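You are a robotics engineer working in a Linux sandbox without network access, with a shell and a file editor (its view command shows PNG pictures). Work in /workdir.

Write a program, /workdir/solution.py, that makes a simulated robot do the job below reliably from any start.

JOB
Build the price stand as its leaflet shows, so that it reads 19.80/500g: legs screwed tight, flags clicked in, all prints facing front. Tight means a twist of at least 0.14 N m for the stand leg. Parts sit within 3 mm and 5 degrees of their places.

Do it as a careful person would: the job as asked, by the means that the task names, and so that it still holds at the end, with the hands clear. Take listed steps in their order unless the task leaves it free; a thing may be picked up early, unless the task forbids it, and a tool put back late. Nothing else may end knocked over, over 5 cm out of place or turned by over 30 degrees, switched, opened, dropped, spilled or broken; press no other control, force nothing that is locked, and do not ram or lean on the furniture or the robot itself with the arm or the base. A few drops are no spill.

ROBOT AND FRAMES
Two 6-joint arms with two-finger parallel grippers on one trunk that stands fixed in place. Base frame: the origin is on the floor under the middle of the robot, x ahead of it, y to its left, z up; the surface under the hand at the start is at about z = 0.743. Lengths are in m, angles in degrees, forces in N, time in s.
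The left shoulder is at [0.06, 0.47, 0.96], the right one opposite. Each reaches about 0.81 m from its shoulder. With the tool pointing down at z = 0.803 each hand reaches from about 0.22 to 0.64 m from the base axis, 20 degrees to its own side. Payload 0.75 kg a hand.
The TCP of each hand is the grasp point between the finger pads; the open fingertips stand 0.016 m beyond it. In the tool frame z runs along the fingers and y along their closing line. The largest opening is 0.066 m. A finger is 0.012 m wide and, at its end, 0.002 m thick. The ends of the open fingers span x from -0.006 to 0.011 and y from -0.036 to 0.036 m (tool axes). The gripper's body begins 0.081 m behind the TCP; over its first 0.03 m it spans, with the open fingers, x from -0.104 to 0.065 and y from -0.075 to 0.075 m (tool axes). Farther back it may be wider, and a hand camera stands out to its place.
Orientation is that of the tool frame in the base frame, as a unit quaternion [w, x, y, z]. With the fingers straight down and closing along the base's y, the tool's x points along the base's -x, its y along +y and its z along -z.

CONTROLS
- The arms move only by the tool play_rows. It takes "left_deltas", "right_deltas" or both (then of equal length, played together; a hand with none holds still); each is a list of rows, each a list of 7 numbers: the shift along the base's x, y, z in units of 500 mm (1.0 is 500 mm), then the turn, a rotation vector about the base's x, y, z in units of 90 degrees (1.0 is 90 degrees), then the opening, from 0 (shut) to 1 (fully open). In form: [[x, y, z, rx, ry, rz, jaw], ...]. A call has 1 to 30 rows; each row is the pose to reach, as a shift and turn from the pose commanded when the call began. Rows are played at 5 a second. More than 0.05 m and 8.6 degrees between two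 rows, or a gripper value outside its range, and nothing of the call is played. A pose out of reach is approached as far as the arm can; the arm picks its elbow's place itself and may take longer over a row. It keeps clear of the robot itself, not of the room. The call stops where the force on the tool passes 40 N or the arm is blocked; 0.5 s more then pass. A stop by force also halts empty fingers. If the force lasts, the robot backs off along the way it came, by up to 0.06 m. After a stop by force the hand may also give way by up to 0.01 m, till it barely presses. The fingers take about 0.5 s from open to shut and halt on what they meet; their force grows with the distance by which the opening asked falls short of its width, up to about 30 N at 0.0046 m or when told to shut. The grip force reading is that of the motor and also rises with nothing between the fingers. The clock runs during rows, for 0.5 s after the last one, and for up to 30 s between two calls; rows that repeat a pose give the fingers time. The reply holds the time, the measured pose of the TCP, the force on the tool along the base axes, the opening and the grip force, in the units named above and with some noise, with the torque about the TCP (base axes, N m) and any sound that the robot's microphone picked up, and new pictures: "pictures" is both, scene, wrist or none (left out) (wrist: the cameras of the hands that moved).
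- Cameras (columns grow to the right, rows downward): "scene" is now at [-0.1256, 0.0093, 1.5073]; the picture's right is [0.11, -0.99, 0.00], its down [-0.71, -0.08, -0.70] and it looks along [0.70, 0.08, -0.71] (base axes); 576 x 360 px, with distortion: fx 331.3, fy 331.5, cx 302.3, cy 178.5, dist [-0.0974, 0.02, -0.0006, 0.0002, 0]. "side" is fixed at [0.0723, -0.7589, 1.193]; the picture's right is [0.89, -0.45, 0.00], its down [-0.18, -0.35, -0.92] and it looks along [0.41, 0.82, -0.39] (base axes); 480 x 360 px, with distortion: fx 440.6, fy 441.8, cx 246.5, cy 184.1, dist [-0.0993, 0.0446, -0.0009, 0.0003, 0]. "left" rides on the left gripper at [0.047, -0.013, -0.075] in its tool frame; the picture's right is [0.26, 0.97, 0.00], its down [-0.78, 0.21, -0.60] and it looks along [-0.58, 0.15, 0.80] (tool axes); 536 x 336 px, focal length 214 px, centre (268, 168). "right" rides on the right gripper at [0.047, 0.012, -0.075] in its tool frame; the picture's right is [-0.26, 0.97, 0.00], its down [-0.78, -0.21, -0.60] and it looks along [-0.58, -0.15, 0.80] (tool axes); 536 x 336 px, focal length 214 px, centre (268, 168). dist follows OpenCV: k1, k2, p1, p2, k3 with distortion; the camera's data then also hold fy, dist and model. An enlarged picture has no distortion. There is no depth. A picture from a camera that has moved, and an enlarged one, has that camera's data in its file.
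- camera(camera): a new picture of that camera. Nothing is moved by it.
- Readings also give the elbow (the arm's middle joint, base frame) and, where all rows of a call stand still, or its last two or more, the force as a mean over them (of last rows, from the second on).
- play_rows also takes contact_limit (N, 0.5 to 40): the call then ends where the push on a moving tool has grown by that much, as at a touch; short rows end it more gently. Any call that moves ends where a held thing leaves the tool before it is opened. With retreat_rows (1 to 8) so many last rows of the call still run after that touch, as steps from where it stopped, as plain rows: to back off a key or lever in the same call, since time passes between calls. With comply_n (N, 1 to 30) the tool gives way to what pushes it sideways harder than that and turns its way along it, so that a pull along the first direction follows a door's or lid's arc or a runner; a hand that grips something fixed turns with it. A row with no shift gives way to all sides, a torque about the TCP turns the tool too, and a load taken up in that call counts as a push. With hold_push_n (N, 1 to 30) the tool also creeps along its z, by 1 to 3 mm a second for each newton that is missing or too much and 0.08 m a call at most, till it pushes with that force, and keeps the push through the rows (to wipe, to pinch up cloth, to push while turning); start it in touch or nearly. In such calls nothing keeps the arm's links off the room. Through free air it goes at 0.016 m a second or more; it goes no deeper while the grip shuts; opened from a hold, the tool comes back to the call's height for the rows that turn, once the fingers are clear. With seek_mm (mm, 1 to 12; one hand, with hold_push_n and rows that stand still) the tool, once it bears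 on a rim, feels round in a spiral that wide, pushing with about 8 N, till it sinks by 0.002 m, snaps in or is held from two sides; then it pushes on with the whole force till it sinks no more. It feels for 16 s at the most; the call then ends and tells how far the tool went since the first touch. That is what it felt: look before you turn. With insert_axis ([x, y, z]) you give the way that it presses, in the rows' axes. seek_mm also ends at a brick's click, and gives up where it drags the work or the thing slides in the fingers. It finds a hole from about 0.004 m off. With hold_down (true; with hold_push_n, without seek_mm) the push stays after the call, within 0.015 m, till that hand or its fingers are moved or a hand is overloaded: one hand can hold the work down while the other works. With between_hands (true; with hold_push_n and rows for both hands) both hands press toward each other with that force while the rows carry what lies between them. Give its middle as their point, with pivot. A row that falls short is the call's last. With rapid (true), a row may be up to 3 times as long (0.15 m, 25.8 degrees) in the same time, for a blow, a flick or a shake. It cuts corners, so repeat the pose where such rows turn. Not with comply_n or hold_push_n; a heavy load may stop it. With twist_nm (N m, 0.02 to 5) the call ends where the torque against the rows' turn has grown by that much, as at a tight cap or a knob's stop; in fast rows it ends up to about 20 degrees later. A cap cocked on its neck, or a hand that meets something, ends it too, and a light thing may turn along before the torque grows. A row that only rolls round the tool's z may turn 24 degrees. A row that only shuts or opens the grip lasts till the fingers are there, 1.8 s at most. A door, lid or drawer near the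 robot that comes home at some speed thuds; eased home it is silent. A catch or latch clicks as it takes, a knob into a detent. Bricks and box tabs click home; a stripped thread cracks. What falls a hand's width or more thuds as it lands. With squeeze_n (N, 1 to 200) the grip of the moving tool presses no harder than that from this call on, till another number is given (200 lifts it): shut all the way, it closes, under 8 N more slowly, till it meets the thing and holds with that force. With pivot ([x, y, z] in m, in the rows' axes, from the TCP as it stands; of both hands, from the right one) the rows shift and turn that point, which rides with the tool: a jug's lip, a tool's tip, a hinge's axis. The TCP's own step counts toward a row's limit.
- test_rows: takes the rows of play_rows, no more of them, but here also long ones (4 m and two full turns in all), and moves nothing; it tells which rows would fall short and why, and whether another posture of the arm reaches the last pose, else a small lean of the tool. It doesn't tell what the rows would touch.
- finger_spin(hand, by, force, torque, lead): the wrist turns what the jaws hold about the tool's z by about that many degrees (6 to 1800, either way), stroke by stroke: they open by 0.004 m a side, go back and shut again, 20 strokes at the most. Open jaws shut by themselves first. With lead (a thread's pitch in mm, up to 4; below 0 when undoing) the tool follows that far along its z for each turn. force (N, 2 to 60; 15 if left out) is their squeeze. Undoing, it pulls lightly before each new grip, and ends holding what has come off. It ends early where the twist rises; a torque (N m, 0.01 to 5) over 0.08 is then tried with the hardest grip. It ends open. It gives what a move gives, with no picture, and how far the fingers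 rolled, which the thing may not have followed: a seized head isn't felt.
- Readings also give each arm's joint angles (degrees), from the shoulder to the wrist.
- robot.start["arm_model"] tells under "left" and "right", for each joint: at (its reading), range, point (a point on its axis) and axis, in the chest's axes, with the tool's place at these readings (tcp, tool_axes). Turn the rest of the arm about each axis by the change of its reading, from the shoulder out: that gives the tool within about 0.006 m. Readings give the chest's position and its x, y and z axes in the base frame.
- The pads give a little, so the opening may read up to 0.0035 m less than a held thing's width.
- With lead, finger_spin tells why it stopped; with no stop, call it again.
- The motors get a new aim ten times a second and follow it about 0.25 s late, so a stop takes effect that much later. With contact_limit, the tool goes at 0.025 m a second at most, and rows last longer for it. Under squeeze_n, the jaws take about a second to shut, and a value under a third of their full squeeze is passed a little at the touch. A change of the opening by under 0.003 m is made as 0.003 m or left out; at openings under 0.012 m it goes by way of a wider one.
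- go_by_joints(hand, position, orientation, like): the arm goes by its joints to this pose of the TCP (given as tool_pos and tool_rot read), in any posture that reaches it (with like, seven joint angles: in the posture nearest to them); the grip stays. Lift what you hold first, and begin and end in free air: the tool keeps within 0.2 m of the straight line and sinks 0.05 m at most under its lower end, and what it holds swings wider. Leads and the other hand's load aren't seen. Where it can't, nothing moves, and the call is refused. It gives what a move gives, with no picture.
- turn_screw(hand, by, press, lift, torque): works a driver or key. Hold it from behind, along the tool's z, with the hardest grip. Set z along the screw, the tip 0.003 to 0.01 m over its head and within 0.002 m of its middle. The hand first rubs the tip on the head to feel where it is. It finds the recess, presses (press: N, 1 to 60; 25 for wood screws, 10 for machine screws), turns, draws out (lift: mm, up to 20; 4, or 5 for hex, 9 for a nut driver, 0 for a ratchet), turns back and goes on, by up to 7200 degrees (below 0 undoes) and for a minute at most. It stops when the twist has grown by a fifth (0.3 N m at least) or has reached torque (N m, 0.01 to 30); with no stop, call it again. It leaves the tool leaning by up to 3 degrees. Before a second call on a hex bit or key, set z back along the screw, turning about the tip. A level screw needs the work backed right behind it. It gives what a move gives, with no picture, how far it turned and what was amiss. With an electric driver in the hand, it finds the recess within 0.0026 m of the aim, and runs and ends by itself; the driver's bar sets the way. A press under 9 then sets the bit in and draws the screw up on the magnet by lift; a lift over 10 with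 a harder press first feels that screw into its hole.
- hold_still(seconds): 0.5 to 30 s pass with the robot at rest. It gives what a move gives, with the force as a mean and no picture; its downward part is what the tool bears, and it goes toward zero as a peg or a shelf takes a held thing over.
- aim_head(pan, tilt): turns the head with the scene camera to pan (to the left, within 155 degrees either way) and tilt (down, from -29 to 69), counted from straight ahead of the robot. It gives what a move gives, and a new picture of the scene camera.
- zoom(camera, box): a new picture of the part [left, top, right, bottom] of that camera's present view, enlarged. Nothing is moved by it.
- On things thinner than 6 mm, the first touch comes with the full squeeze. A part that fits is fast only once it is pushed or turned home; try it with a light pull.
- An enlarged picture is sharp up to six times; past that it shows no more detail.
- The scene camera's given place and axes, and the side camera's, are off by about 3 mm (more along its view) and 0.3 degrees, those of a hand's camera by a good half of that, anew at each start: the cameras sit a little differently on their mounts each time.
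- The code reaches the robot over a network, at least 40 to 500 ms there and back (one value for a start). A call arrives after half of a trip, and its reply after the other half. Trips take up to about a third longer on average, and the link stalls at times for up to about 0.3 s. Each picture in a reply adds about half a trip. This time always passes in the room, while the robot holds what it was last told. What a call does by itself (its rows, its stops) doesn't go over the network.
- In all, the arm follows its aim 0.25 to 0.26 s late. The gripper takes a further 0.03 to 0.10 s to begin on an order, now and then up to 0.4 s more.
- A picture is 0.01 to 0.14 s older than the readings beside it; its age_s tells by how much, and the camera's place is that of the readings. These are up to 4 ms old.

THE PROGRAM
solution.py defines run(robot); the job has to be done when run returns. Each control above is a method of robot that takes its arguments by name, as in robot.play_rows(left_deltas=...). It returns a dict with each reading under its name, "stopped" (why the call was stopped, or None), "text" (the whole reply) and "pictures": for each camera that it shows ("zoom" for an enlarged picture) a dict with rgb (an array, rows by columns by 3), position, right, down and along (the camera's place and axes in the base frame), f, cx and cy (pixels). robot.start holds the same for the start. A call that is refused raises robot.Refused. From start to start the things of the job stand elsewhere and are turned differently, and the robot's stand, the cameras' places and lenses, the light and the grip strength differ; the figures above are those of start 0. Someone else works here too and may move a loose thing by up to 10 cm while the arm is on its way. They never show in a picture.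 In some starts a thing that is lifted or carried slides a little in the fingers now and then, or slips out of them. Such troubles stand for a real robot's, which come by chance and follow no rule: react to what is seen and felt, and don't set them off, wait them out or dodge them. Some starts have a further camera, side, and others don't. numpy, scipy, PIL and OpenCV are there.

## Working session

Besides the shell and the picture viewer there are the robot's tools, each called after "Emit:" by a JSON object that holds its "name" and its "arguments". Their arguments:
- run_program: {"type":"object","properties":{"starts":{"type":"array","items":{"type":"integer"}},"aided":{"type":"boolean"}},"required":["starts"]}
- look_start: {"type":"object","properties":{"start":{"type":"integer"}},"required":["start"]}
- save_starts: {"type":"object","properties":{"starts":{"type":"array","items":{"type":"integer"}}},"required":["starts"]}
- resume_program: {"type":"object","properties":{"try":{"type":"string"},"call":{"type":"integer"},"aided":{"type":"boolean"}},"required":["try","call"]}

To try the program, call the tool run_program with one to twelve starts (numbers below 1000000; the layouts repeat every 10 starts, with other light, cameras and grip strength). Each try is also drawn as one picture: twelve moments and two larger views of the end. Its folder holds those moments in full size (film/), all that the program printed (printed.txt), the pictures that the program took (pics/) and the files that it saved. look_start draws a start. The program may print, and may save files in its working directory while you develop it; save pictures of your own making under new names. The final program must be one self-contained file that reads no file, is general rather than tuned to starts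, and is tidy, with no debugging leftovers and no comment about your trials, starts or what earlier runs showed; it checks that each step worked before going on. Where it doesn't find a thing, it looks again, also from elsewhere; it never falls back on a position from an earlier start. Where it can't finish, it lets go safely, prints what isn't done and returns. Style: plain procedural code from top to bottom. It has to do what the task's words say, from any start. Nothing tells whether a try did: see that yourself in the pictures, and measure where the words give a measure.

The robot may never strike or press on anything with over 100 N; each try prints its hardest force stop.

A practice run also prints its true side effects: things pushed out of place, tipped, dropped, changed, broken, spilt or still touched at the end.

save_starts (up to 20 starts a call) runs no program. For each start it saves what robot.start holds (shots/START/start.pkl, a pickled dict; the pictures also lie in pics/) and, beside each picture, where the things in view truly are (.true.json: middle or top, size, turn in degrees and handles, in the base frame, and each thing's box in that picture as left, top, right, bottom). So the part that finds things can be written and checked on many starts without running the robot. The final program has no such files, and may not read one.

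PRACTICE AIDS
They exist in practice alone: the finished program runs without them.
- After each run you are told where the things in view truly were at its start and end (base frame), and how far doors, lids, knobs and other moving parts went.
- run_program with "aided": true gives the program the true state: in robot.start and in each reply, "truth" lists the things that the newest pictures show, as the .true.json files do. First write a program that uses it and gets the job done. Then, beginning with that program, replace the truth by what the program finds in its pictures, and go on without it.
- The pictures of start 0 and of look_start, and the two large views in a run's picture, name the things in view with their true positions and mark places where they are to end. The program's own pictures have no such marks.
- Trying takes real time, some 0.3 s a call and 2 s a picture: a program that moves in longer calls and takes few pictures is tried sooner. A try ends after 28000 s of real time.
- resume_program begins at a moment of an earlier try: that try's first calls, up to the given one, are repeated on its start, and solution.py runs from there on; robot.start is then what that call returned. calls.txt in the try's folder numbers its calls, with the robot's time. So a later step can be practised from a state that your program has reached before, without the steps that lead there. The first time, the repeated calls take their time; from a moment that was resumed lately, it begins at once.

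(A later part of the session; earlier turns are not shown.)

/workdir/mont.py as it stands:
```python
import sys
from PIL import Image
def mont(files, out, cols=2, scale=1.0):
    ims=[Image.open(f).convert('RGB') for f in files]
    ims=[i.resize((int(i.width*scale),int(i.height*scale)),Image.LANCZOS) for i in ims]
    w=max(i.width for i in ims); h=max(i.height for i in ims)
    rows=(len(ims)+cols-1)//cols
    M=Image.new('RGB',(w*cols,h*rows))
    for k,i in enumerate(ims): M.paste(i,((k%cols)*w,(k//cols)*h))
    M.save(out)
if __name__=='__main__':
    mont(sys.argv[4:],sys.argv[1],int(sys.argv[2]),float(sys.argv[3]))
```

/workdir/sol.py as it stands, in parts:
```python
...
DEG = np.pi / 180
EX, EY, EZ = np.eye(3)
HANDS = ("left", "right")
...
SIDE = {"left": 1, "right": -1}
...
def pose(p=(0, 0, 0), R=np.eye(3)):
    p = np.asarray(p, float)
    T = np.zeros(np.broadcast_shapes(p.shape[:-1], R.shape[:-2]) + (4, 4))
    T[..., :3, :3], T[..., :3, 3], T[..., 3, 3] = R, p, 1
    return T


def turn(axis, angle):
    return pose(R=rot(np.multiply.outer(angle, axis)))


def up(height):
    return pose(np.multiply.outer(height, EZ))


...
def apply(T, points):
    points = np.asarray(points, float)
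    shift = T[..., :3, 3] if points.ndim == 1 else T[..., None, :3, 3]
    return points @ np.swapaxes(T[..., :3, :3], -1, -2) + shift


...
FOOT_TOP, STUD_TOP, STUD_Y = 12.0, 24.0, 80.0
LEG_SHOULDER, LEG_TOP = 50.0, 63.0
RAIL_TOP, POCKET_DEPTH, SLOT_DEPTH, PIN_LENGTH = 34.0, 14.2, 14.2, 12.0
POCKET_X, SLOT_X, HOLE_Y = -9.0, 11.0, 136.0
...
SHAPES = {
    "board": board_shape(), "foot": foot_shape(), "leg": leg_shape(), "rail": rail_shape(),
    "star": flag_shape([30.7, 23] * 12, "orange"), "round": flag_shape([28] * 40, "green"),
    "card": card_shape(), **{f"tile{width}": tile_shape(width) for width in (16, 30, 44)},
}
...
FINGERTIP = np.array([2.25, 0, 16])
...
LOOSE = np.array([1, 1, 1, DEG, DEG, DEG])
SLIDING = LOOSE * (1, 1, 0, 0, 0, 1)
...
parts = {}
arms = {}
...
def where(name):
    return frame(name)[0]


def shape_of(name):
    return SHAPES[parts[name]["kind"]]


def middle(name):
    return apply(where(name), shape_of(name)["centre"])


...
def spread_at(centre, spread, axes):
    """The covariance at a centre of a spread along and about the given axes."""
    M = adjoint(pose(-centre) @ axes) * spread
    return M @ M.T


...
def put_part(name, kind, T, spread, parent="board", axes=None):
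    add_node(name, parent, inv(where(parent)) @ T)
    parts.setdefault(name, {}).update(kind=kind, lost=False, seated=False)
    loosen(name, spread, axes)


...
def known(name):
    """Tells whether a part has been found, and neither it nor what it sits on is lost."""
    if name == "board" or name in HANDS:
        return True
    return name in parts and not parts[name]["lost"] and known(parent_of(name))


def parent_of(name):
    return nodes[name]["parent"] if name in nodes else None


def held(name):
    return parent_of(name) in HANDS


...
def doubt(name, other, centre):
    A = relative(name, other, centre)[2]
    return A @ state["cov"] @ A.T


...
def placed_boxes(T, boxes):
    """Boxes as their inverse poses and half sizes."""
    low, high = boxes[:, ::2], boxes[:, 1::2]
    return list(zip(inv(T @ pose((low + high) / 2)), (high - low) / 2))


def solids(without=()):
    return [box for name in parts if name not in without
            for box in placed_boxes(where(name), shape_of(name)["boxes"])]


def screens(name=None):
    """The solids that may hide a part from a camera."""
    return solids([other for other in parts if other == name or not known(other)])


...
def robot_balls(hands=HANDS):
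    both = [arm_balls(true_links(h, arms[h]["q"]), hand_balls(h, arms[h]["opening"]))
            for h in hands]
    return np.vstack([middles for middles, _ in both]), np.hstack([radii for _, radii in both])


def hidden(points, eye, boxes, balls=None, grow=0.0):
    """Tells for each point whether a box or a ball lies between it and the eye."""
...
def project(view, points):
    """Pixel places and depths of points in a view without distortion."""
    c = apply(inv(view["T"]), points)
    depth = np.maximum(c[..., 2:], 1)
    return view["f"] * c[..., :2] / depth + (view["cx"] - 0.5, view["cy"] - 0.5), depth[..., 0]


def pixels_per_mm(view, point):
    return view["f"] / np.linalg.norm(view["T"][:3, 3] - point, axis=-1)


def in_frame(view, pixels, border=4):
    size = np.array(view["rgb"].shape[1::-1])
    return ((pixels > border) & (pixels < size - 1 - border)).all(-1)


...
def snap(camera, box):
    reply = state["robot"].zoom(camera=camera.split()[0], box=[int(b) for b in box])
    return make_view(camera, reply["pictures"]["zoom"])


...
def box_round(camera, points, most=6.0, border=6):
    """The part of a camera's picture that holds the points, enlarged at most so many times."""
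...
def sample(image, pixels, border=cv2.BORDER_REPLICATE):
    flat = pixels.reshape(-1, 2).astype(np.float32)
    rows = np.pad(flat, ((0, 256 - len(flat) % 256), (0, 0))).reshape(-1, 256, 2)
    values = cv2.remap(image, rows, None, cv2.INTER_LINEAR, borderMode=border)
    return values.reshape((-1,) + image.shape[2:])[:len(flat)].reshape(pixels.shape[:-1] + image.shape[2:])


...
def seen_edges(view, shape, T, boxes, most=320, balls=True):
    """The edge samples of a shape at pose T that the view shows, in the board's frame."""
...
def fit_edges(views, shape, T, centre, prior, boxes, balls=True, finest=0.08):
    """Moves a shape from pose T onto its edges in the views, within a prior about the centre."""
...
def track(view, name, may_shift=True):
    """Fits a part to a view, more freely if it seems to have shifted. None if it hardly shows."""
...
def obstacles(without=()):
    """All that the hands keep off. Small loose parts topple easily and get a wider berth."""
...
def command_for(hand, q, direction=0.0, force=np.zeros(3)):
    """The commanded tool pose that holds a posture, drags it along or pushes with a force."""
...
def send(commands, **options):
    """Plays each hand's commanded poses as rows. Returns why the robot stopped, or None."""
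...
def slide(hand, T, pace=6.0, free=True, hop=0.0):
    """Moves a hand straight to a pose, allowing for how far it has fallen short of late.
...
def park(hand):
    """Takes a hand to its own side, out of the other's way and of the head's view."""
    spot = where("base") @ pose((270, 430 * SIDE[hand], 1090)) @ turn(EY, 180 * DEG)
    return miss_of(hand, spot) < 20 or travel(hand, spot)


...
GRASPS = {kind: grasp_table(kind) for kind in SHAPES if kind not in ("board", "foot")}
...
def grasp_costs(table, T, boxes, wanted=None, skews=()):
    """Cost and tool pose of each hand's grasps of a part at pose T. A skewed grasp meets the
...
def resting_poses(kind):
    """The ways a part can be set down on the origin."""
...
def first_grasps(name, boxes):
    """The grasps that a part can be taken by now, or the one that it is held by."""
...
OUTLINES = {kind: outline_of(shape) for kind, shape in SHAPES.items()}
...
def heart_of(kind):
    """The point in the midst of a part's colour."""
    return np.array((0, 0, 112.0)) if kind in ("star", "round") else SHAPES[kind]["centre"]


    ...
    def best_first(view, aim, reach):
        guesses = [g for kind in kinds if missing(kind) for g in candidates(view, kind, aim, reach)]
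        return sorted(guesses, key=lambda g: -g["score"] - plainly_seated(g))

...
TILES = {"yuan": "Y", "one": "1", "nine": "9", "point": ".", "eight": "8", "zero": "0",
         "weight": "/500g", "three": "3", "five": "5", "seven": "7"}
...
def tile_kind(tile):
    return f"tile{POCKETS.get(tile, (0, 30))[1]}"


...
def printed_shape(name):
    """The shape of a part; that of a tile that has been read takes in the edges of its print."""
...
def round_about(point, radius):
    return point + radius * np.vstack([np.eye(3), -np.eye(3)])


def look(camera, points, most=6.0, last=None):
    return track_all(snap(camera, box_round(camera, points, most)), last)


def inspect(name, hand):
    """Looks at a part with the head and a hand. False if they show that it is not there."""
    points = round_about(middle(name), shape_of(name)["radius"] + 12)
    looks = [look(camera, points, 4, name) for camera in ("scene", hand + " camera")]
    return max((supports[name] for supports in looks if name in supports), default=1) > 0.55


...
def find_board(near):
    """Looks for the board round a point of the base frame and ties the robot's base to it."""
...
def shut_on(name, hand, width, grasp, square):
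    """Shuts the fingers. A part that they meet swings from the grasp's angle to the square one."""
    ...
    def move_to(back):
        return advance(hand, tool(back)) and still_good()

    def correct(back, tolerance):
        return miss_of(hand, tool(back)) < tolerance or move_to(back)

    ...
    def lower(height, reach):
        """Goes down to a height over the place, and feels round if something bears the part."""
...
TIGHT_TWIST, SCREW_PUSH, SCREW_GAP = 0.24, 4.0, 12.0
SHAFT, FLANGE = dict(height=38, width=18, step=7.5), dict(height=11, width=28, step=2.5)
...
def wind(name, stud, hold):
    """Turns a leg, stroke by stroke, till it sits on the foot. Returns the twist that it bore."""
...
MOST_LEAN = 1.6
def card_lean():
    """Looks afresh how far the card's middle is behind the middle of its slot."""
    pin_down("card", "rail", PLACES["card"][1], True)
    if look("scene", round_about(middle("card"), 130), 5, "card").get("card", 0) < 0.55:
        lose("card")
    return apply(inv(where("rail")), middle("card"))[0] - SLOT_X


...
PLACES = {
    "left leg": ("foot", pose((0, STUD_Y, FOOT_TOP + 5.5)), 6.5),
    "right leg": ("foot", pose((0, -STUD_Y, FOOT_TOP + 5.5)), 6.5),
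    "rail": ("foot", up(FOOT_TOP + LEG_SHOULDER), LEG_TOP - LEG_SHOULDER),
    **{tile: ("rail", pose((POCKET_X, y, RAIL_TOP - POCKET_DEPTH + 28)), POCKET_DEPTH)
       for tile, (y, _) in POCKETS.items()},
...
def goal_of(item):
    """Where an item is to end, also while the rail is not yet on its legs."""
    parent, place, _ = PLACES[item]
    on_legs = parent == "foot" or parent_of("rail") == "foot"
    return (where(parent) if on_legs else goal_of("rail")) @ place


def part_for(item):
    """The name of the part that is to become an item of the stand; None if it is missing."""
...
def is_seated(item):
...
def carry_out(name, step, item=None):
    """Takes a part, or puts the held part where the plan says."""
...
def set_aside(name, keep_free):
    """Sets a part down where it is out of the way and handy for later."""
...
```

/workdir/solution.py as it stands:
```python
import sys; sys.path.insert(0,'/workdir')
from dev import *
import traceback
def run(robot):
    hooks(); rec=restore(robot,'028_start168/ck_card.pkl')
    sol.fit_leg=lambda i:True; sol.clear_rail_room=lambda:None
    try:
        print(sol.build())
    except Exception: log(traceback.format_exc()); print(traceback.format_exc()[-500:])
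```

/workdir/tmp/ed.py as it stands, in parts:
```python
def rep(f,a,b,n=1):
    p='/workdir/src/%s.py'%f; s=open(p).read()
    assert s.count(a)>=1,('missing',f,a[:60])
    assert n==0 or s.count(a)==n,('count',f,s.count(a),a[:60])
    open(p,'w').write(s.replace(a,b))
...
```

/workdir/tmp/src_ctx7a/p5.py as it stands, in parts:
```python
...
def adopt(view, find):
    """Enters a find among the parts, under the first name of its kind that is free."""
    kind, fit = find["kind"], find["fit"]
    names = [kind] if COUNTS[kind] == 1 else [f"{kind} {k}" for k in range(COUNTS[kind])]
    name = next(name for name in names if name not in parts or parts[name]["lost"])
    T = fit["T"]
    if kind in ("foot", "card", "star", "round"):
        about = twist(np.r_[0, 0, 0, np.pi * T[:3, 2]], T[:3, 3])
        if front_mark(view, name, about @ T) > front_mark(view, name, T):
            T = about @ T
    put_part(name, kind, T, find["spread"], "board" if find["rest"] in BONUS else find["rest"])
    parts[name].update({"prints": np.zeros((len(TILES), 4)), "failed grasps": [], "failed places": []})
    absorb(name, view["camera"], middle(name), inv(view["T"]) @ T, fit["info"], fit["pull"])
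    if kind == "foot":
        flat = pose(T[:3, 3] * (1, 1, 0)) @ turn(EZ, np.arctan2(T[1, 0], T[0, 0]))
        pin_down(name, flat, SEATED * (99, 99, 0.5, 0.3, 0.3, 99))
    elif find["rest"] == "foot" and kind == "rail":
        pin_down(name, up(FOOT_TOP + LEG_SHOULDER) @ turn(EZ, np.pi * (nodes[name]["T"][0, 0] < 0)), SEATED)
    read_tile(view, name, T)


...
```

```bash
cd /workdir && R=$(ls -d runs/031*); cat $R/printed.txt; grep -A22 "t=.* guard_rail" $R/log.txt | grep -v "look.*\(left\|right\)" | cut -c1-170; ls $R/ov/*scene.jpg | tr '\n' ' ' | sed "s#$R/ov/##g"
```

```text
[]
### 1005 t=1442 guard_rail right
  move 1006 right 13 miss [-1.2  2.5 -2.3] open 0.0  trim [0. 0. 0.] 
  move 1008 right 5 miss [-0.2  0.9  2.4] open 0.0  trim [ 0.8 -1.4  1.5] 
  move 1010 right 4 miss [-0.9 -0.2  0.1] open 0.0  trim [ 0.6 -1.  -0.9] 
### 1010 guard_rail -> None cpu 1
  move 1011 left 4 miss [ 0.2 -0.2  0.1] open 2.9 [-22.9 137.2 111.1   0.   -0.3  -2.4] inhand [  2.4   0.1 129.2 127.4 127.1  -0.2] trim [-0.7 -0.1  0. ] 
  look 1012 scene board 0.95 rail 0.70 card 0.86 leg_0 0.94 tile30_0 0.81 tile30_1 0.86 tile30_2 0.88 tile30_3 0.93 tile30_4 0.90 tile30_6 0.97 tile16 0.95 *star 0.87
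  move 1014 left 5 miss [0.1 0.1 3.3] open 2.9 [-23.2 137.9 114.1   0.1  -0.2  -2.2] inhand [  2.2   0.  129.1 127.3 127.1  -0. ] trim [-0.4  0.1  0.3] 
  look 1015 scene board 0.96 rail 0.89 card 0.89 leg_0 0.92 tile30_0 0.81 tile30_1 0.86 tile30_2 0.87 tile30_3 0.93 tile30_4 0.89 tile30_6 0.97 tile16 0.92 *star 0.88
  move 1017 left 5 miss [-0.2  0.2 -0.3] open 2.9 [-23.3 138.1 108.8   0.1  -0.3  -2.2] inhand [   2.5   -0.   129.3 -127.4 -127.2    0.1] trim [-0.6  0.2 -1.6] 
  look 1018 scene board 0.95 rail 0.67 card 0.88 leg_0 0.93 tile30_0 0.85 tile30_1 0.84 tile30_2 0.87 tile30_3 0.91 tile30_4 0.89 tile30_6 0.96 tile16 0.93 *star 0.89
  move 1020 left 3 miss [-0.7  0.4 -0.7] open 2.9 [-23.8 138.   99.7   0.1  -0.2  -2.2] inhand [  2.3  -0.1 129.2 127.4 127.2  -0. ] trim [-0.1 -0.1 -0.4] 
  move 1021 left 2 miss [0.1 0.1 3.3] open 2.9 [-22.5 137.5  97.9  -0.   -0.4  -2.1] inhand [  2.3  -0.1 129.2 127.4 127.2  -0. ] trim [-0.1 -0.1 -0.4] 
  look 1022 scene board 0.93 rail 0.72 card 0.76 leg_0 0.96 tile30_0 0.87 tile30_1 0.84 tile30_2 0.85 tile30_3 0.90 tile30_4 0.89 tile30_6 0.95 tile16 0.93 *star 0.91
### 1023 t=1465 let_go star rail [ -0. 136.  36.   0.   0.   0.] True
  move 1026 left 6 miss [-0.1 -0.5  1.7] open 13.9  trim [-0.1 -0.1 -0.4] 
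  look 1027 scene board 0.95 rail 0.68 foot 0.99 card 0.73 round 0.92 leg_0 0.94 tile44 1.00 tile30_0 0.96 tile30_1 0.82 tile30_2 0.85 tile30_3 0.95 tile30_4 0.84 tile30_
--
### 1050 t=1498 guard_rail left
  move 1051 left 18 miss [-0.9 -0.2  1.2] open 0.0  trim [0. 0. 0.] 
  move 1053 left 5 miss [ 0.5 -0.2  1. ] open 0.0  trim [ 0.4 -0.1 -0.7] 
  move 1055 left 3 miss [0.4 0.8 1.7] open 0.0  trim [-0.2 -0.2 -0.9] 
### 1055 guard_rail -> None cpu 1
  move 1056 right 3 miss [ 1.1  0.3 -5.5] open 2.9 [ -33.3 -135.2  107.7   -0.1   -0.4   -2.7] inhand [-37.    0.7 122.6 116.5 116.1  20.1] trim [-0.2 -0.9  2.2] 
  look 1057 scene board 0.90 rail 0.85 card 0.86 leg_1 0.95 tile44 1.00 tile30_2 1.00 tile30_4 0.89 tile30_7 0.95 *round 0.97
  move 1059 right 5 miss [-0.3 -1.5  0.3] open 2.9 [ -34.9 -135.8  115.5    0.3   -0.6   -2.3] inhand [-36.7   0.7 122.6 116.6 116.2  20.1] trim [-0.5 -0.2  3.3] 
  look 1060 scene board 0.90 rail 0.87 card 0.87 leg_1 0.96 tile44 1.00 tile30_2 1.00 tile30_4 0.90 tile30_7 0.94 *round 0.95
  move 1062 right 5 miss [-0.2  0.1  0.6] open 2.9 [ -34.6 -133.1  112.7    0.1   -0.3   -2.3] inhand [-36.9   0.6 122.7 116.6 116.2  20.2] trim [-0.1  0.7  1. ] 
  look 1063 scene board 0.91 rail 0.87 card 0.86 leg_1 0.96 tile44 1.00 tile30_2 0.97 tile30_4 0.90 tile30_7 0.91 *round 0.97
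  move 1065 right 4 miss [ 0.1 -0.1 -2.6] open 2.9 [ -34.4 -134.6   98.4   -0.2   -0.3   -2.5] inhand [-37.3   0.6 122.7 116.5 116.1  20.3] trim [-0.4  0.1  0. ] 
  move 1066 right 2 miss [-0.1 -0.9  3.9] open 2.9 [ -34.  -134.7   98.9    0.2   -0.6   -2.5] inhand [-37.3   0.6 122.7 116.5 116.1  20.3] trim [-0.4  0.1  0. ] 
  look 1067 scene board 0.90 rail 0.85 card 0.83 leg_1 0.95 tile44 1.00 tile30_2 0.96 tile30_4 0.93 tile30_7 0.95 *round 0.94
### 1068 t=1522 let_go round rail [  -0. -136.   36.    0.    0.    0.] True
  move 1071 right 6 miss [ 0.3 -0.4 -0.7] open 13.9  trim [-0.4  0.1  0. ] 
  look 1072 scene board 0.88 rail 0.82 foot 0.91 card 0.63 leg_0 0.96 leg_1 0.99 tile44 0.96 tile30_2 0.97 tile30_3 0.96 tile30_4 0.83 tile30_5 1.00 tile30_7 0.93 *round 
0990_scene.jpg 0993_scene.jpg 0996_scene.jpg 1000_scene.jpg 1004_scene.jpg 1012_scene.jpg 1015_scene.jpg 1018_scene.jpg 1022_scene.jpg 1027_scene.jpg 1032_scene.jpg 1035_scene.jpg 1038_scene.jpg 1041_scene.jpg 1045_scene.jpg 1049_scene.jpg 1057_scene.jpg 1060_scene.jpg 1063_scene.jpg 1067_scene.jpg 1072_scene.jpg 1077_scene.jpg 1080_scene.jpg 1083_scene.jpg 1086_scene.jpg 1092_scene.jpg 1095_scene.jpg 1098_scene.jpg 1101_scene.jpg 1113_scene.jpg 1117_scene.jpg 1119_scene.jpg 1123_scene.jpg 1125_scene.jpg 1128_scene.jpg 1131_scene.jpg 1140_scene.jpg 1143_scene.jpg 1146_scene.jpg 1147_scene.jpg 1148_scene.jpg 1149_scene.jpg 1150_scene.jpg 1151_scene.jpg 1152_scene.jpg 1153_scene.jpg 1154_scene.jpg 1155_scene.jpg 1156_scene.jpg 
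```

```bash
cd /workdir && R=$(ls -d runs/031*); python3 mont.py tmp/a.png 2 0.7 $R/ov/1027_scene.jpg $R/ov/1072_scene.jpg; grep -n "click_flags\|heard\|PROGRESS\|card_lean ->" $R/log.txt | cut -c1-100
```

```text
51:PROGRESS star True 1470.5
124:PROGRESS round True 1527.4
143:# 1073 t=1527 click_flags
175:   TEXT 1107 heard: snap
176:   TEXT 1111 heard: snap
189:# 1124 click_flags -> True cpu 6
190:PROGRESS click True 1584.5
211:# 1125 card_lean -> 3.73 cpu 0
223:## 1140 card_lean -> -0.12 cpu 0
228:# 1143 card_lean -> 0.13 cpu 0
240:PROGRESS straight None 1615.7
261:# 1156 card_lean -> 0.10 cpu 0
```

View /workdir/tmp/a.png

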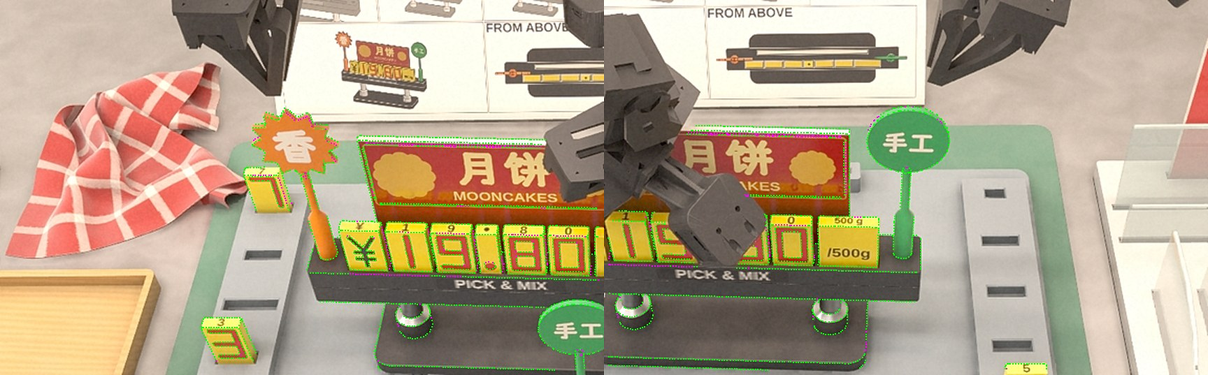

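```bash
cd /workdir && cp -r src tmp/src_ctx10b && awk 'length>100 {print FILENAME":"FNR":"$0}' src/p*.py | sed 's#src/##; s#\.py##'; python3 -c "import black" 2>&1 | tail -1
```

```text
p2:14:PLAY = {"leg": LOOSE * (0.2, 0.2, 2, 1.2, 1.2, 1), "rail": LOOSE * (0.4, 0.4, 0.15, 0.04, 0.04, 0.25),
p2:335:    view.update(camera=camera, T=where(camera), tones=tones, grain=grain, balls=robot_balls(), fields={})
p2:353:    return values.reshape((-1,) + image.shape[2:])[:len(flat)].reshape(pixels.shape[:-1] + image.shape[2:])
p2:387:    edges = edges[(facing.max(1) > 0.08 + 0.2 * flat) & (np.abs((toward * edges[:, 3:6]).sum(1)) < 0.95)]
p2:499:            info, pull = H[:6, :6] - np.outer(H[6, :6], H[6, :6]) / H[6, 6], g[:6] - H[6, :6] * g[6] / H[6, 6]
p2:506:    weakest = np.linalg.eigvals(np.linalg.solve(K.T @ K + few, K[close].T @ K[close] + few)).real.min()
p2:511:                support=float(min(close.mean(), weakest + 0.1)), count=len(close), surprise=d @ stiffness @ d)
p2:520:        return [(name, LOOSE * spread, grip) for spread in ((2, 0.3, 2, 1.5, 3, 1.5), (5, 0.3, 5, 2, 12, 2))]
p2:527:        first = [("foot", 3 * SLIDING, centre)] * from_afar if name == "rail" else [(name, rocked, axes)]
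p2:544:            again = fit_edges([view], shape, T, centre, prior + spread_at(centre, spread, axes), boxes)
p2:561:    edges = np.vstack([seen_edges(view, shape_of(name), where(name), screens(name)) for name in names])
p2:563:        scene, centre = dict(edges=edges, lathes=(), cores=np.zeros((0, 6)), radius=150), edges[:, :3].mean(0)
p2:564:        fit = fit_edges([view], scene, np.eye(4), centre, doubt("board", camera, centre), [], False, 0.5)
p2:577:        if name == "board" or shows and (on_hand or name in (last, "foot") or parts[name]["seated"]):
p2:581:    fits = {name: track(view, name, name in (last, "board", "foot", "rail") or held(name)) for name in names}
p3:234:        part = np.interp(np.linspace(0, rows[-1], int(rows[-1]) + 2)[1:], rows, np.linspace(0, 1, len(q)))
p4:96:            widths, leeway = (np.repeat(table[key][k], options.shape[1]) for key in ("width", "leeway"))
p4:132:    poses = np.array([pose(spot * (1, 1, 0)) @ T for spot in spots[:count] for T in resting_poses(kind)])
p4:195:                cost=total.min(), target=target[total.argmin()], final=target[total.argmin()] is goal)
p5:77:    for T, half in (box for name in names for box in placed_boxes(where(name), shape_of(name)["boxes"])):
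p5:107:                  for parent, x, y, z in (("board", -125, 60, 16), ("rail", 0, HOLE_Y, RAIL_TOP + 1))]
p5:138:        shows = sample(seeds, project(view, grid + apply(T, heart_of(kind)))[0], cv2.BORDER_CONSTANT) > 0.4
p5:155:        best.append(dict(kind=kind, T=poses[k], score=scores[k], rest=str(rests[k]), heart=hearts[k]))
p5:203:    return dict(guess, fit=fit, spread=spread, outline=outline, area=cv2.contourArea(hull), mark=mark)
p5:227:        if any(np.linalg.norm(pixel - old) < reach * pixels_per_mm(view, spot["heart"]) for old in tried):
p5:229:        if failures > 7 or spot["score"] < (0.25 if kind == "leg" else 0.5) or not any(map(missing, kinds)):
p5:234:        close = snap(camera, box_round(camera, round_about(apply(spot["T"], shape["centre"]), shape["radius"] + 15)))
p5:236:        rivals = [g for k, g in enumerate(rivals) if k < 3 or (g["score"] > rivals[0]["score"] - 0.35 and (
p5:259:        put_part(name, kind, pose(T[:3, 3] * (1, 1, 0)) @ turn(EZ, np.arctan2(T[1, 0], T[0, 0])), 5 * SLIDING)
p5:264:    parts[name].update({"prints": np.zeros((len(TILES), 4)), "failed grasps": [], "failed places": []})
p5:290:DIGITS = {"1": "gh", "9": "dcabfe", "8": "abfeacd", "0": "abfea", "3": "abdcdfe", "5": "bacdfe", "7": "abf"}
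p5:291:NODES = dict(zip("abcdefgh", [(u, v) for v in (23.5, 7.1, -9.3) for u in (-9.2, 9.2)] + [(0, 23.5), (0, -9.3)]))
p5:298:ROWS = {kind: [k for k, tile in enumerate(TILES) if tile_kind(tile) == kind] for kind in map(tile_kind, TILES)}
p5:325:    return cv2.resize(ink.astype(np.float32) / 255, None, fx=0.2, fy=0.2, interpolation=cv2.INTER_AREA)
p5:335:    for contour in cv2.findContours(ink, cv2.RETR_LIST, cv2.CHAIN_APPROX_NONE)[0] * (tile != "weight"):
p5:366:    """How badly a face that the view shows fits a blank and each print; None if it does not show."""
p5:374:    shows = ~hidden(points, eye, screens(name), view["balls"], 1).reshape(u.shape) & in_frame(view, pixels)
p5:379:    blur = [np.hypot(0.5, 1.2 / np.linalg.norm(step - pixels[0, 0])) for step in (pixels[0, 1], pixels[1, 0])]
p6:3:SEARCH_ORDER = (["card"], ["star"], ["round"], ["rail"], ["foot"], ["tile44", "tile30", "tile16"], ["leg"])
p6:50:    grid = np.meshgrid(np.arange(-135, 180, 9), np.arange(-270, 270, 9), 0, 0, 0, np.arange(-15, 16, 2.5))
p6:75:            eye = pose(point + distance * direction, np.c_[across, np.cross(across, direction), -direction])
p6:82:                cost = k + np.abs(q[fine] - arms[hand]["q"]).sum(1) / 8 - SIDE[hand] * point[1] / 200
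p6:102:        fit = fit_edges([view], printed_shape(name), where(name), middle(name), still, screens(name))
p6:197:            and move_to(0) and correct(0, 1.4) and shut_on(name, hand, step["width"], grasp, square)):
p6:294:        down = all(lower(height, 2 + attempt / 3) for height in ((depth - 7, -3) if depth else (-2,)))
p6:352:            tools = yaws @ up(hold["height"]) @ turn(EY, (180 + tilt) * DEG) @ pose(-FINGERTIP + 5 * EZ)
p6:434:    return any(known(name) and wind(name, stud, hold) > TIGHT_TWIST for hold in (SHAFT, FLANGE, FLANGE))
p6:460:                send({hand: [command_for(hand, q, 0, -force * EZ)] * 2 for hand, q in postures.items()})
p6:471:# ---------------------------------------------------------------------------- standing the card upright
p6:487:    costs, tools, _ = grasp_costs(GRASPS["card"], where("rail") @ PLACES["card"][1], obstacles(["card"]))
p6:494:    if all(inspect("card", hand) and slide(hand, where("rail") @ grasp @ up(-back)) for back in (22, 0)):
p7:35:    legs = [name for name in legs if parent_of(name) != "foot" or np.linalg.norm(middle(name) - stud) < 60]
p7:36:    return min(legs, key=lambda name: (not held(name), np.linalg.norm(middle(name) - stud)), default=None)
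p7:79:    return placed_boxes(np.eye(4), np.c_[corners.min(0) - margin, corners.max(0) + margin].reshape(1, 6))
p7:97:        np.linalg.norm(apply(where(other), OUTLINES[parts[other]["kind"]][:, :3]) - point, axis=1).min()
p7:128:            moved = bool(lift) and carry_out(other, lift) and park(lift["hand"]) and set_aside(name, keep_free)
p7:136:    rail = placed_boxes(goal_of("rail"), np.array([(-22, 22, -153, 153, -FOOT_TOP - LEG_SHOULDER, RAIL_TOP),
p7:141:            now, later = (first_grasps(name, obstacles([name, "rail"]) + more)[1].min() for more in ([], rail))
p7:183:    if not any(find_board(ahead + shift) for shift in ((0, 0, 0), (0, 250, 0), (0, -250, 0), (150, 0, 0))):
p7:200:    """Looks at each part on the rail with the hands out of the way, and marks those that are gone."""
p7:205:        if look("scene", round_about(middle(name), shape_of(name)["radius"] + 12), 5, name).get(name, 1) < 0.5:
p7:230:        checks["standing the card upright"] = upright and checks["card"] and abs(card_lean()) < MOST_LEAN
ModuleNotFoundError: No module named 'black'
```

```bash
cd /workdir && cat > tmp/e10d.py <<'E'
EDITS = {}
def L(f, n, text, count=1): EDITS.setdefault(f, []).append((n, count, text.strip('\n')))
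L('p2',14,'''
PLAY = {"leg": LOOSE * (0.2, 0.2, 2, 1.2, 1.2, 1),
        "rail": LOOSE * (0.4, 0.4, 0.15, 0.04, 0.04, 0.25),''')
L('p2',335,'''
    view.update(camera=camera, T=where(camera), tones=tones, grain=grain, fields={},
                balls=robot_balls())''')
L('p2',353,'''
    channels = image.shape[2:]
    return values.reshape((-1,) + channels)[:len(flat)].reshape(pixels.shape[:-1] + channels)''')
L('p2',387,'''
    end_on = np.abs((toward * edges[:, 3:6]).sum(1)) >= 0.95
    edges = edges[(facing.max(1) > 0.08 + 0.2 * flat) & ~end_on]''')
L('p2',499,'''
            info = H[:6, :6] - np.outer(H[6, :6], H[6, :6]) / H[6, 6]
            pull = g[:6] - H[6, :6] * g[6] / H[6, 6]''')
L('p2',506,'''
    shares = np.linalg.solve(K.T @ K + few, K[close].T @ K[close] + few)
    weakest = np.linalg.eigvals(shares).real.min()''')
L('p2',511,'''
                support=float(min(close.mean(), weakest + 0.1)), count=len(close),
                surprise=d @ stiffness @ d)''')
L('p2',520,'''
        return [(name, LOOSE * spread, grip)
                for spread in ((2, 0.3, 2, 1.5, 3, 1.5), (5, 0.3, 5, 2, 12, 2))]''')
L('p2',527,'''
        with_foot = [("foot", 3 * SLIDING, centre)] * from_afar
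        first = with_foot if name == "rail" else [(name, rocked, axes)]''')
L('p2',544,'''
            wider = prior + spread_at(centre, spread, axes)
            again = fit_edges([view], shape, T, centre, wider, boxes)''')
L('p2',561,'''
    edges = np.vstack([seen_edges(view, shape_of(n), where(n), screens(n)) for n in names])
    if len(edges):
        scene = dict(edges=edges, lathes=(), cores=np.zeros((0, 6)), radius=150)
        centre = edges[:, :3].mean(0)
        prior = doubt("board", camera, centre)
        fit = fit_edges([view], scene, np.eye(4), centre, prior, [], False, 0.5)''',4)
L('p2',577,'''
        wanted = on_hand or name in (last, "foot") or parts[name]["seated"]
        if name == "board" or (shows and wanted):''')
L('p2',581,'''
    fits = {name: track(view, name, name in (last, "board", "foot", "rail") or held(name))
            for name in names}''')
L('p3',234,'''
        steps = np.linspace(0, rows[-1], int(rows[-1]) + 2)[1:]
        part = np.interp(steps, rows, np.linspace(0, 1, len(q)))''')
L('p4',96,'''
            widths, leeway = np.repeat([table["width"][k], table["leeway"][k]], options.shape[1], 1)''')
L('p4',132,'''
    ways = resting_poses(kind)
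    poses = np.array([pose(spot * (1, 1, 0)) @ T for spot in spots[:count] for T in ways])''')
L('p4',194,'''
    target = target[total.argmin()]
    return dict(hand=HANDS[h], tool=tools[h, k], square=squares[h, k], width=table["width"][k],
                cost=total.min(), target=target, final=target is goal)''',2)
L('p5',77,'''
    for T, half in solids([name for name in parts if name not in names]):''')
L('p5',107,'''
                  for parent, x, y, z in (("board", -125, 60, 16),
                                          ("rail", 0, HOLE_Y, RAIL_TOP + 1))]''')
L('p5',138,'''
        pixels = project(view, grid + apply(T, heart_of(kind)))[0]
        shows = sample(seeds, pixels, cv2.BORDER_CONSTANT) > 0.4''')
L('p5',155,'''
        best.append(dict(kind=kind, T=poses[k], score=scores[k], rest=str(rests[k]),
                         heart=hearts[k]))''')
L('p5',203,'''
    return dict(guess, fit=fit, spread=spread, outline=outline, mark=mark,
                area=cv2.contourArea(hull))''')
L('p5',227,'''
        apart = reach * pixels_per_mm(view, spot["heart"])
        if any(np.linalg.norm(pixel - old) < apart for old in tried):''')
L('p5',229,'''
        faint = spot["score"] < (0.25 if kind == "leg" else 0.5)
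        if failures > 7 or faint or not any(map(missing, kinds)):''')
L('p5',234,'''
        region = round_about(apply(spot["T"], shape["centre"]), shape["radius"] + 15)
        close = snap(camera, box_round(camera, region))
        rivals = best_first(close, spot["heart"], reach)
        sorts = [(g["kind"], g["rest"]) for g in rivals]
        rivals = [g for k, g in enumerate(rivals) if k < 3
                  or (g["score"] > rivals[0]["score"] - 0.35 and sorts[k] not in sorts[:k])]''',4)
L('p5',259,'''
        flat = pose(T[:3, 3] * (1, 1, 0)) @ turn(EZ, np.arctan2(T[1, 0], T[0, 0]))
        put_part(name, kind, flat, 5 * SLIDING)''')
L('p5',264,'''
    parts[name].update({"prints": np.zeros((len(TILES), 4)), "failed grasps": [],
                        "failed places": []})''')
L('p5',290,'''
# The large digits are strokes between the corners of a seven-segment figure.
DIGITS = {"1": "gh", "9": "dcabfe", "8": "abfeacd", "0": "abfea", "3": "abdcdfe", "5": "bacdfe",
          "7": "abf"}
NODES = dict(a=(-9.2, 23.5), b=(9.2, 23.5), c=(-9.2, 7.1), d=(9.2, 7.1), e=(-9.2, -9.3),
             f=(9.2, -9.3), g=(0, 23.5), h=(0, -9.3))''',2)
L('p5',298,'''
ROWS = {kind: [k for k, tile in enumerate(TILES) if tile_kind(tile) == kind]
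        for kind in map(tile_kind, TILES)}''')
L('p5',325,'''
    return cv2.resize(np.float32(ink) / 255, None, fx=0.2, fy=0.2, interpolation=cv2.INTER_AREA)''')
L('p5',335,'''
    contours = cv2.findContours(ink, cv2.RETR_LIST, cv2.CHAIN_APPROX_NONE)[0]
    for contour in contours if tile != "weight" else ():''')
L('p5',366,'''
    """How badly a face fits a blank and each print; None if the view does not show it."""''')
L('p5',374,'''
    covered = hidden(points, eye, screens(name), view["balls"], 1).reshape(u.shape)
    shows = ~covered & in_frame(view, pixels)''')
L('p5',379,'''
    blur = np.hypot(0.5, 1.2 / np.linalg.norm(pixels[(0, 1), (1, 0)] - pixels[0, 0], axis=1))''')
L('p6',3,'''
SEARCH_ORDER = (["card"], ["star"], ["round"], ["rail"], ["foot"], ["tile44", "tile30", "tile16"],
                ["leg"])
# Points for a hand's camera to look at, each with the directions to look from.''')
L('p6',50,'''
    grid = np.meshgrid(np.arange(-135, 180, 9), np.arange(-270, 270, 9), 0, 0, 0,
                       np.arange(-15, 16, 2.5))''')
L('p6',75,'''
            axes = np.c_[across, np.cross(across, direction), -direction]
            eye = pose(point + distance * direction, axes)''')
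L('p6',82,'''
                effort = np.abs(q[fine] - arms[hand]["q"]).sum(1) / 8
                cost = k + effort - SIDE[hand] * point[1] / 200''')
L('p6',102,'''
        fit = fit_edges([view], printed_shape(name), where(name), middle(name), still,
                        screens(name))''')
L('p6',197,'''
            and move_to(0) and correct(0, 1.4)
            and shut_on(name, hand, step["width"], grasp, square)):''')
L('p6',294,'''
        stages = (depth - 7, -3) if depth else (-2,)
        down = all(lower(height, 2 + attempt / 3) for height in stages)''')
L('p6',352,'''
            tools = yaws @ up(hold["height"]) @ turn(EY, (180 + tilt) * DEG)
            tools = tools @ pose(-FINGERTIP + 5 * EZ)''')
L('p6',434,'''
    return any(known(name) and wind(name, stud, hold) > TIGHT_TWIST
               for hold in (SHAFT, FLANGE, FLANGE))''')
L('p6',460,'''
                send({hand: [command_for(hand, q, 0, -force * EZ)] * 2
                      for hand, q in postures.items()})''')
L('p6',471,'''
# ---------------------------------------------------------------------------- the card's lean''')
L('p6',487,'''
    place = where("rail") @ PLACES["card"][1]
    costs, tools, _ = grasp_costs(GRASPS["card"], place, obstacles(["card"]))''')
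L('p6',494,'''
    if all(inspect("card", hand) and slide(hand, where("rail") @ grasp @ up(-back))
           for back in (22, 0)):''')
L('p7',35,'''
    away = {name: np.linalg.norm(middle(name) - stud) for name in legs}
    legs = [name for name in legs if parent_of(name) != "foot" or away[name] < 60]
    return min(legs, key=lambda name: (not held(name), away[name]), default=None)''',2)
L('p7',78,'''
    ends = apply(T, SHAPES[kind]["corners"])
    return placed_boxes(np.eye(4), np.c_[ends.min(0) - margin, ends.max(0) + margin].reshape(1, 6))''',2)
L('p7',95,'''
    def distance(other):
        outline = apply(where(other), OUTLINES[parts[other]["kind"]][:, :3])
        return np.linalg.norm(outline[:, None] - (middle(name), goal[:3, 3]), axis=2).min()

    needed = {part_for(item) for item in PLACES if not is_seated(item)} - {None, name}
    others = sorted(needed, key=distance)''',4)
L('p7',128,'''
            moved = (bool(lift) and carry_out(other, lift) and park(lift["hand"])
                     and set_aside(name, keep_free))''')
L('p7',136,'''
    room = [(-22, 22, -153, 153, -FOOT_TOP - LEG_SHOULDER, RAIL_TOP),
            (-16, -3, -120, 120, RAIL_TOP, 76)]
    rail = placed_boxes(goal_of("rail"), np.array(room, float))''',2)
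L('p7',141,'''
            boxes = obstacles([name, "rail"])
            now, later = (first_grasps(name, boxes + more)[1].min() for more in ([], rail))''')
L('p7',183,'''
    shifts = (0, 0, 0), (0, 250, 0), (0, -250, 0), (150, 0, 0)
    if not any(find_board(ahead + shift) for shift in shifts):''')
L('p7',200,'''
    """Takes the hands away, looks at each part on the rail, and marks those that are gone."""''')
L('p7',205,'''
        region = round_about(middle(name), shape_of(name)["radius"] + 12)
        if look("scene", region, 5, name).get(name, 1) < 0.5:''')
L('p7',230,'''
        checks["standing the card upright"] = (upright and checks["card"]
                                               and abs(card_lean()) < MOST_LEAN)''')
for f, es in EDITS.items():
    p='/workdir/src/%s.py'%f; lines=open(p).read().split('\n')
    for n,c,t in sorted(es,reverse=True):
        if c>1: print(f,n,[l[:60] for l in lines[n-1:n-1+c]])
        lines[n-1:n-1+c]=t.split('\n')
    open(p,'w').write('\n'.join(lines))
E
python3 tmp/e10d.py && ./build.sh && awk 'length>100 {print FILENAME":"FNR":"$0}' sol.py; cat build.sh; grep -n "terrain(" src/*.py | cut -c1-140
```

```text
p2 561 ['    edges = np.vstack([seen_edges(view, shape_of(name), wher', '    if len(edges):', '        scene, centre = dict(edges=edges, lathes=(), cores=n', '        fit = fit_edges([view], scene, np.eye(4), centre, do']
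p4 194 ['    return dict(hand=HANDS[h], tool=tools[h, k], square=squa', '                cost=total.min(), target=target[total.argmin']
p5 290 ['DIGITS = {"1": "gh", "9": "dcabfe", "8": "abfeacd", "0": "ab', 'NODES = dict(zip("abcdefgh", [(u, v) for v in (23.5, 7.1, -9']
p5 234 ['        close = snap(camera, box_round(camera, round_about(a', '        rivals = best_first(close, spot["heart"], reach)', '        rivals = [g for k, g in enumerate(rivals) if k < 3 o', '            g["kind"], g["rest"]) not in [(r["kind"], r["res']
p7 136 ['    rail = placed_boxes(goal_of("rail"), np.array([(-22, 22,', '                                                   (-16, -3,']
p7 95 ['    needed = {part_for(item) for item in PLACES if not is_se', '    others = sorted(needed, key=lambda other: min(', '        np.linalg.norm(apply(where(other), OUTLINES[parts[ot', '        for point in (middle(name), goal[:3, 3])))']
p7 78 ['    corners = apply(T, SHAPES[kind]["corners"])', '    return placed_boxes(np.eye(4), np.c_[corners.min(0) - ma']
p7 35 ['    legs = [name for name in legs if parent_of(name) != "foo', '    return min(legs, key=lambda name: (not held(name), np.li']
#!/bin/bash
cd /workdir && cat src/p[0-9].py > sol.py
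src/p5.py:74:def terrain(points, names):
src/p5.py:129:    grid[:, 2] = terrain(grid, ["board"] + ["foot"] * known("foot"))
src/p5.py:130:    raised = np.c_[grid[:, :2], terrain(grid, ["rail"] * known("rail"))]
src/p5.py:150:    scores += 0.012 * np.minimum(terrain(apply(poses, shape["centre"]), ["board"]), 0)
src/p6.py:332:    depth = max(terrain(end[None], [parent])[0] - end[2], 6) if seated else 0
src/p6.py:341:        slide(hand, up((terrain(points, others) - points[:, 2]).max()) @ where(hand), 4, free=False)
```

```bash
cd /workdir && (./py tmp/logic.py 30 38 35 > tmp/la.txt 2>&1 &); sleep 5; ./py tmp/d7.py 31 33 36 | grep -E "^3|Error|line"; sleep 30; cat tmp/la.txt; cp sol.py solution.py
```

```text
31 yuan:0/0/15 one:0/1/20 nine:1/1/10 point:0/0/15 eight:1/1/12 zero:0/0/15 weight:0/0/5 three:0/0/12 five:0/0/12 seven:0/0/23 39s
33 yuan:0/7/31 one:4/0/15 nine:0/0/11 point:0/0/15 eight:0/0/18 zero:1/0/19 weight:0/0/7 three:0/0/12 five:0/0/12 seven:0/0/23 37s
36 yuan:0/0/15 one:0/0/1 nine:0/0/2 point:0/0/15 eight:0/0/4 zero:0/179/0 weight:0/0/7 three:0/0/12 five:0/0/12 seven:0/0/25 37s
r(sol.build()))
                        ~~~~~~~~~^^
  File "/workdir/sol.py", line 2664, in build
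    upright = stand_card_upright()
  File "/workdir/sol.py", line 2429, in stand_card_upright
    straighten_card()
    ~~~~~~~~~~~~~~~^^
  File "/workdir/tmp/logic.py", line 48, in straighten
    n=state['robot'].n; _str()
                        ~~~~^^
  File "/workdir/sol.py", line 2415, in straighten_card
    note(state["robot"].hold_still(seconds=1))
    ~~~~^^^^^^^^^^^^^^^^^^^^^^^^^^^^^^^^^^^^^^
  File "/workdir/sol.py", line 555, in note
    q = np.radians(np.delete(reply[hand + "_joint angles"], 2))
                             ~~~~~^^^^^^^^^^^^^^^^^^^^^^^^
KeyError: 'left_joint angles'

30 l l w0.2 w0.3 leftl r w0.2 w0.3 right r rail r r r yuan r one r nine r point l r eight l r r zero l weigh r card l G3/14 star r G3/28 round l r click 40s
           ~~~~~~~~~~~~^^^^^^
  File "/workdir/sol.py", line 2632, in fit_on_stand
    stand_card_upright()
    ~~~~~~~~~~~~~~~~~~^^
  File "/workdir/sol.py", line 2429, in stand_card_upright
    straighten_card()
    ~~~~~~~~~~~~~~~^^
  File "/workdir/tmp/logic.py", line 48, in straighten
    n=state['robot'].n; _str()
                        ~~~~^^
  File "/workdir/sol.py", line 2415, in straighten_card
    note(state["robot"].hold_still(seconds=1))
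    ~~~~^^^^^^^^^^^^^^^^^^^^^^^^^^^^^^^^^^^^^^
  File "/workdir/sol.py", line 555, in note
    q = np.radians(np.delete(reply[hand + "_joint angles"], 2))
                             ~~~~~^^^^^^^^^^^^^^^^^^^^^^^^
KeyError: 'left_joint angles'

38 l l w0.2 w0.3 leftl r w0.2 w0.3 right r l l rail r l yuan l one l nine r l point l eight r r r zero l weigh l card 38s
           ~~~~~~~~~~~~^^^^^^
  File "/workdir/sol.py", line 2632, in fit_on_stand
    stand_card_upright()
    ~~~~~~~~~~~~~~~~~~^^
  File "/workdir/sol.py", line 2429, in stand_card_upright
    straighten_card()
    ~~~~~~~~~~~~~~~^^
  File "/workdir/tmp/logic.py", line 48, in straighten
    n=state['robot'].n; _str()
                        ~~~~^^
  File "/workdir/sol.py", line 2415, in straighten_card
    note(state["robot"].hold_still(seconds=1))
    ~~~~^^^^^^^^^^^^^^^^^^^^^^^^^^^^^^^^^^^^^^
  File "/workdir/sol.py", line 555, in note
    q = np.radians(np.delete(reply[hand + "_joint angles"], 2))
                             ~~~~~^^^^^^^^^^^^^^^^^^^^^^^^
KeyError: 'left_joint angles'

35 l l l r w0.2 w0.3 leftl r w0.2 w0.3 right r r rail r yuan l r one r r r nine r point l eight r zero l r weigh r card 43s
```

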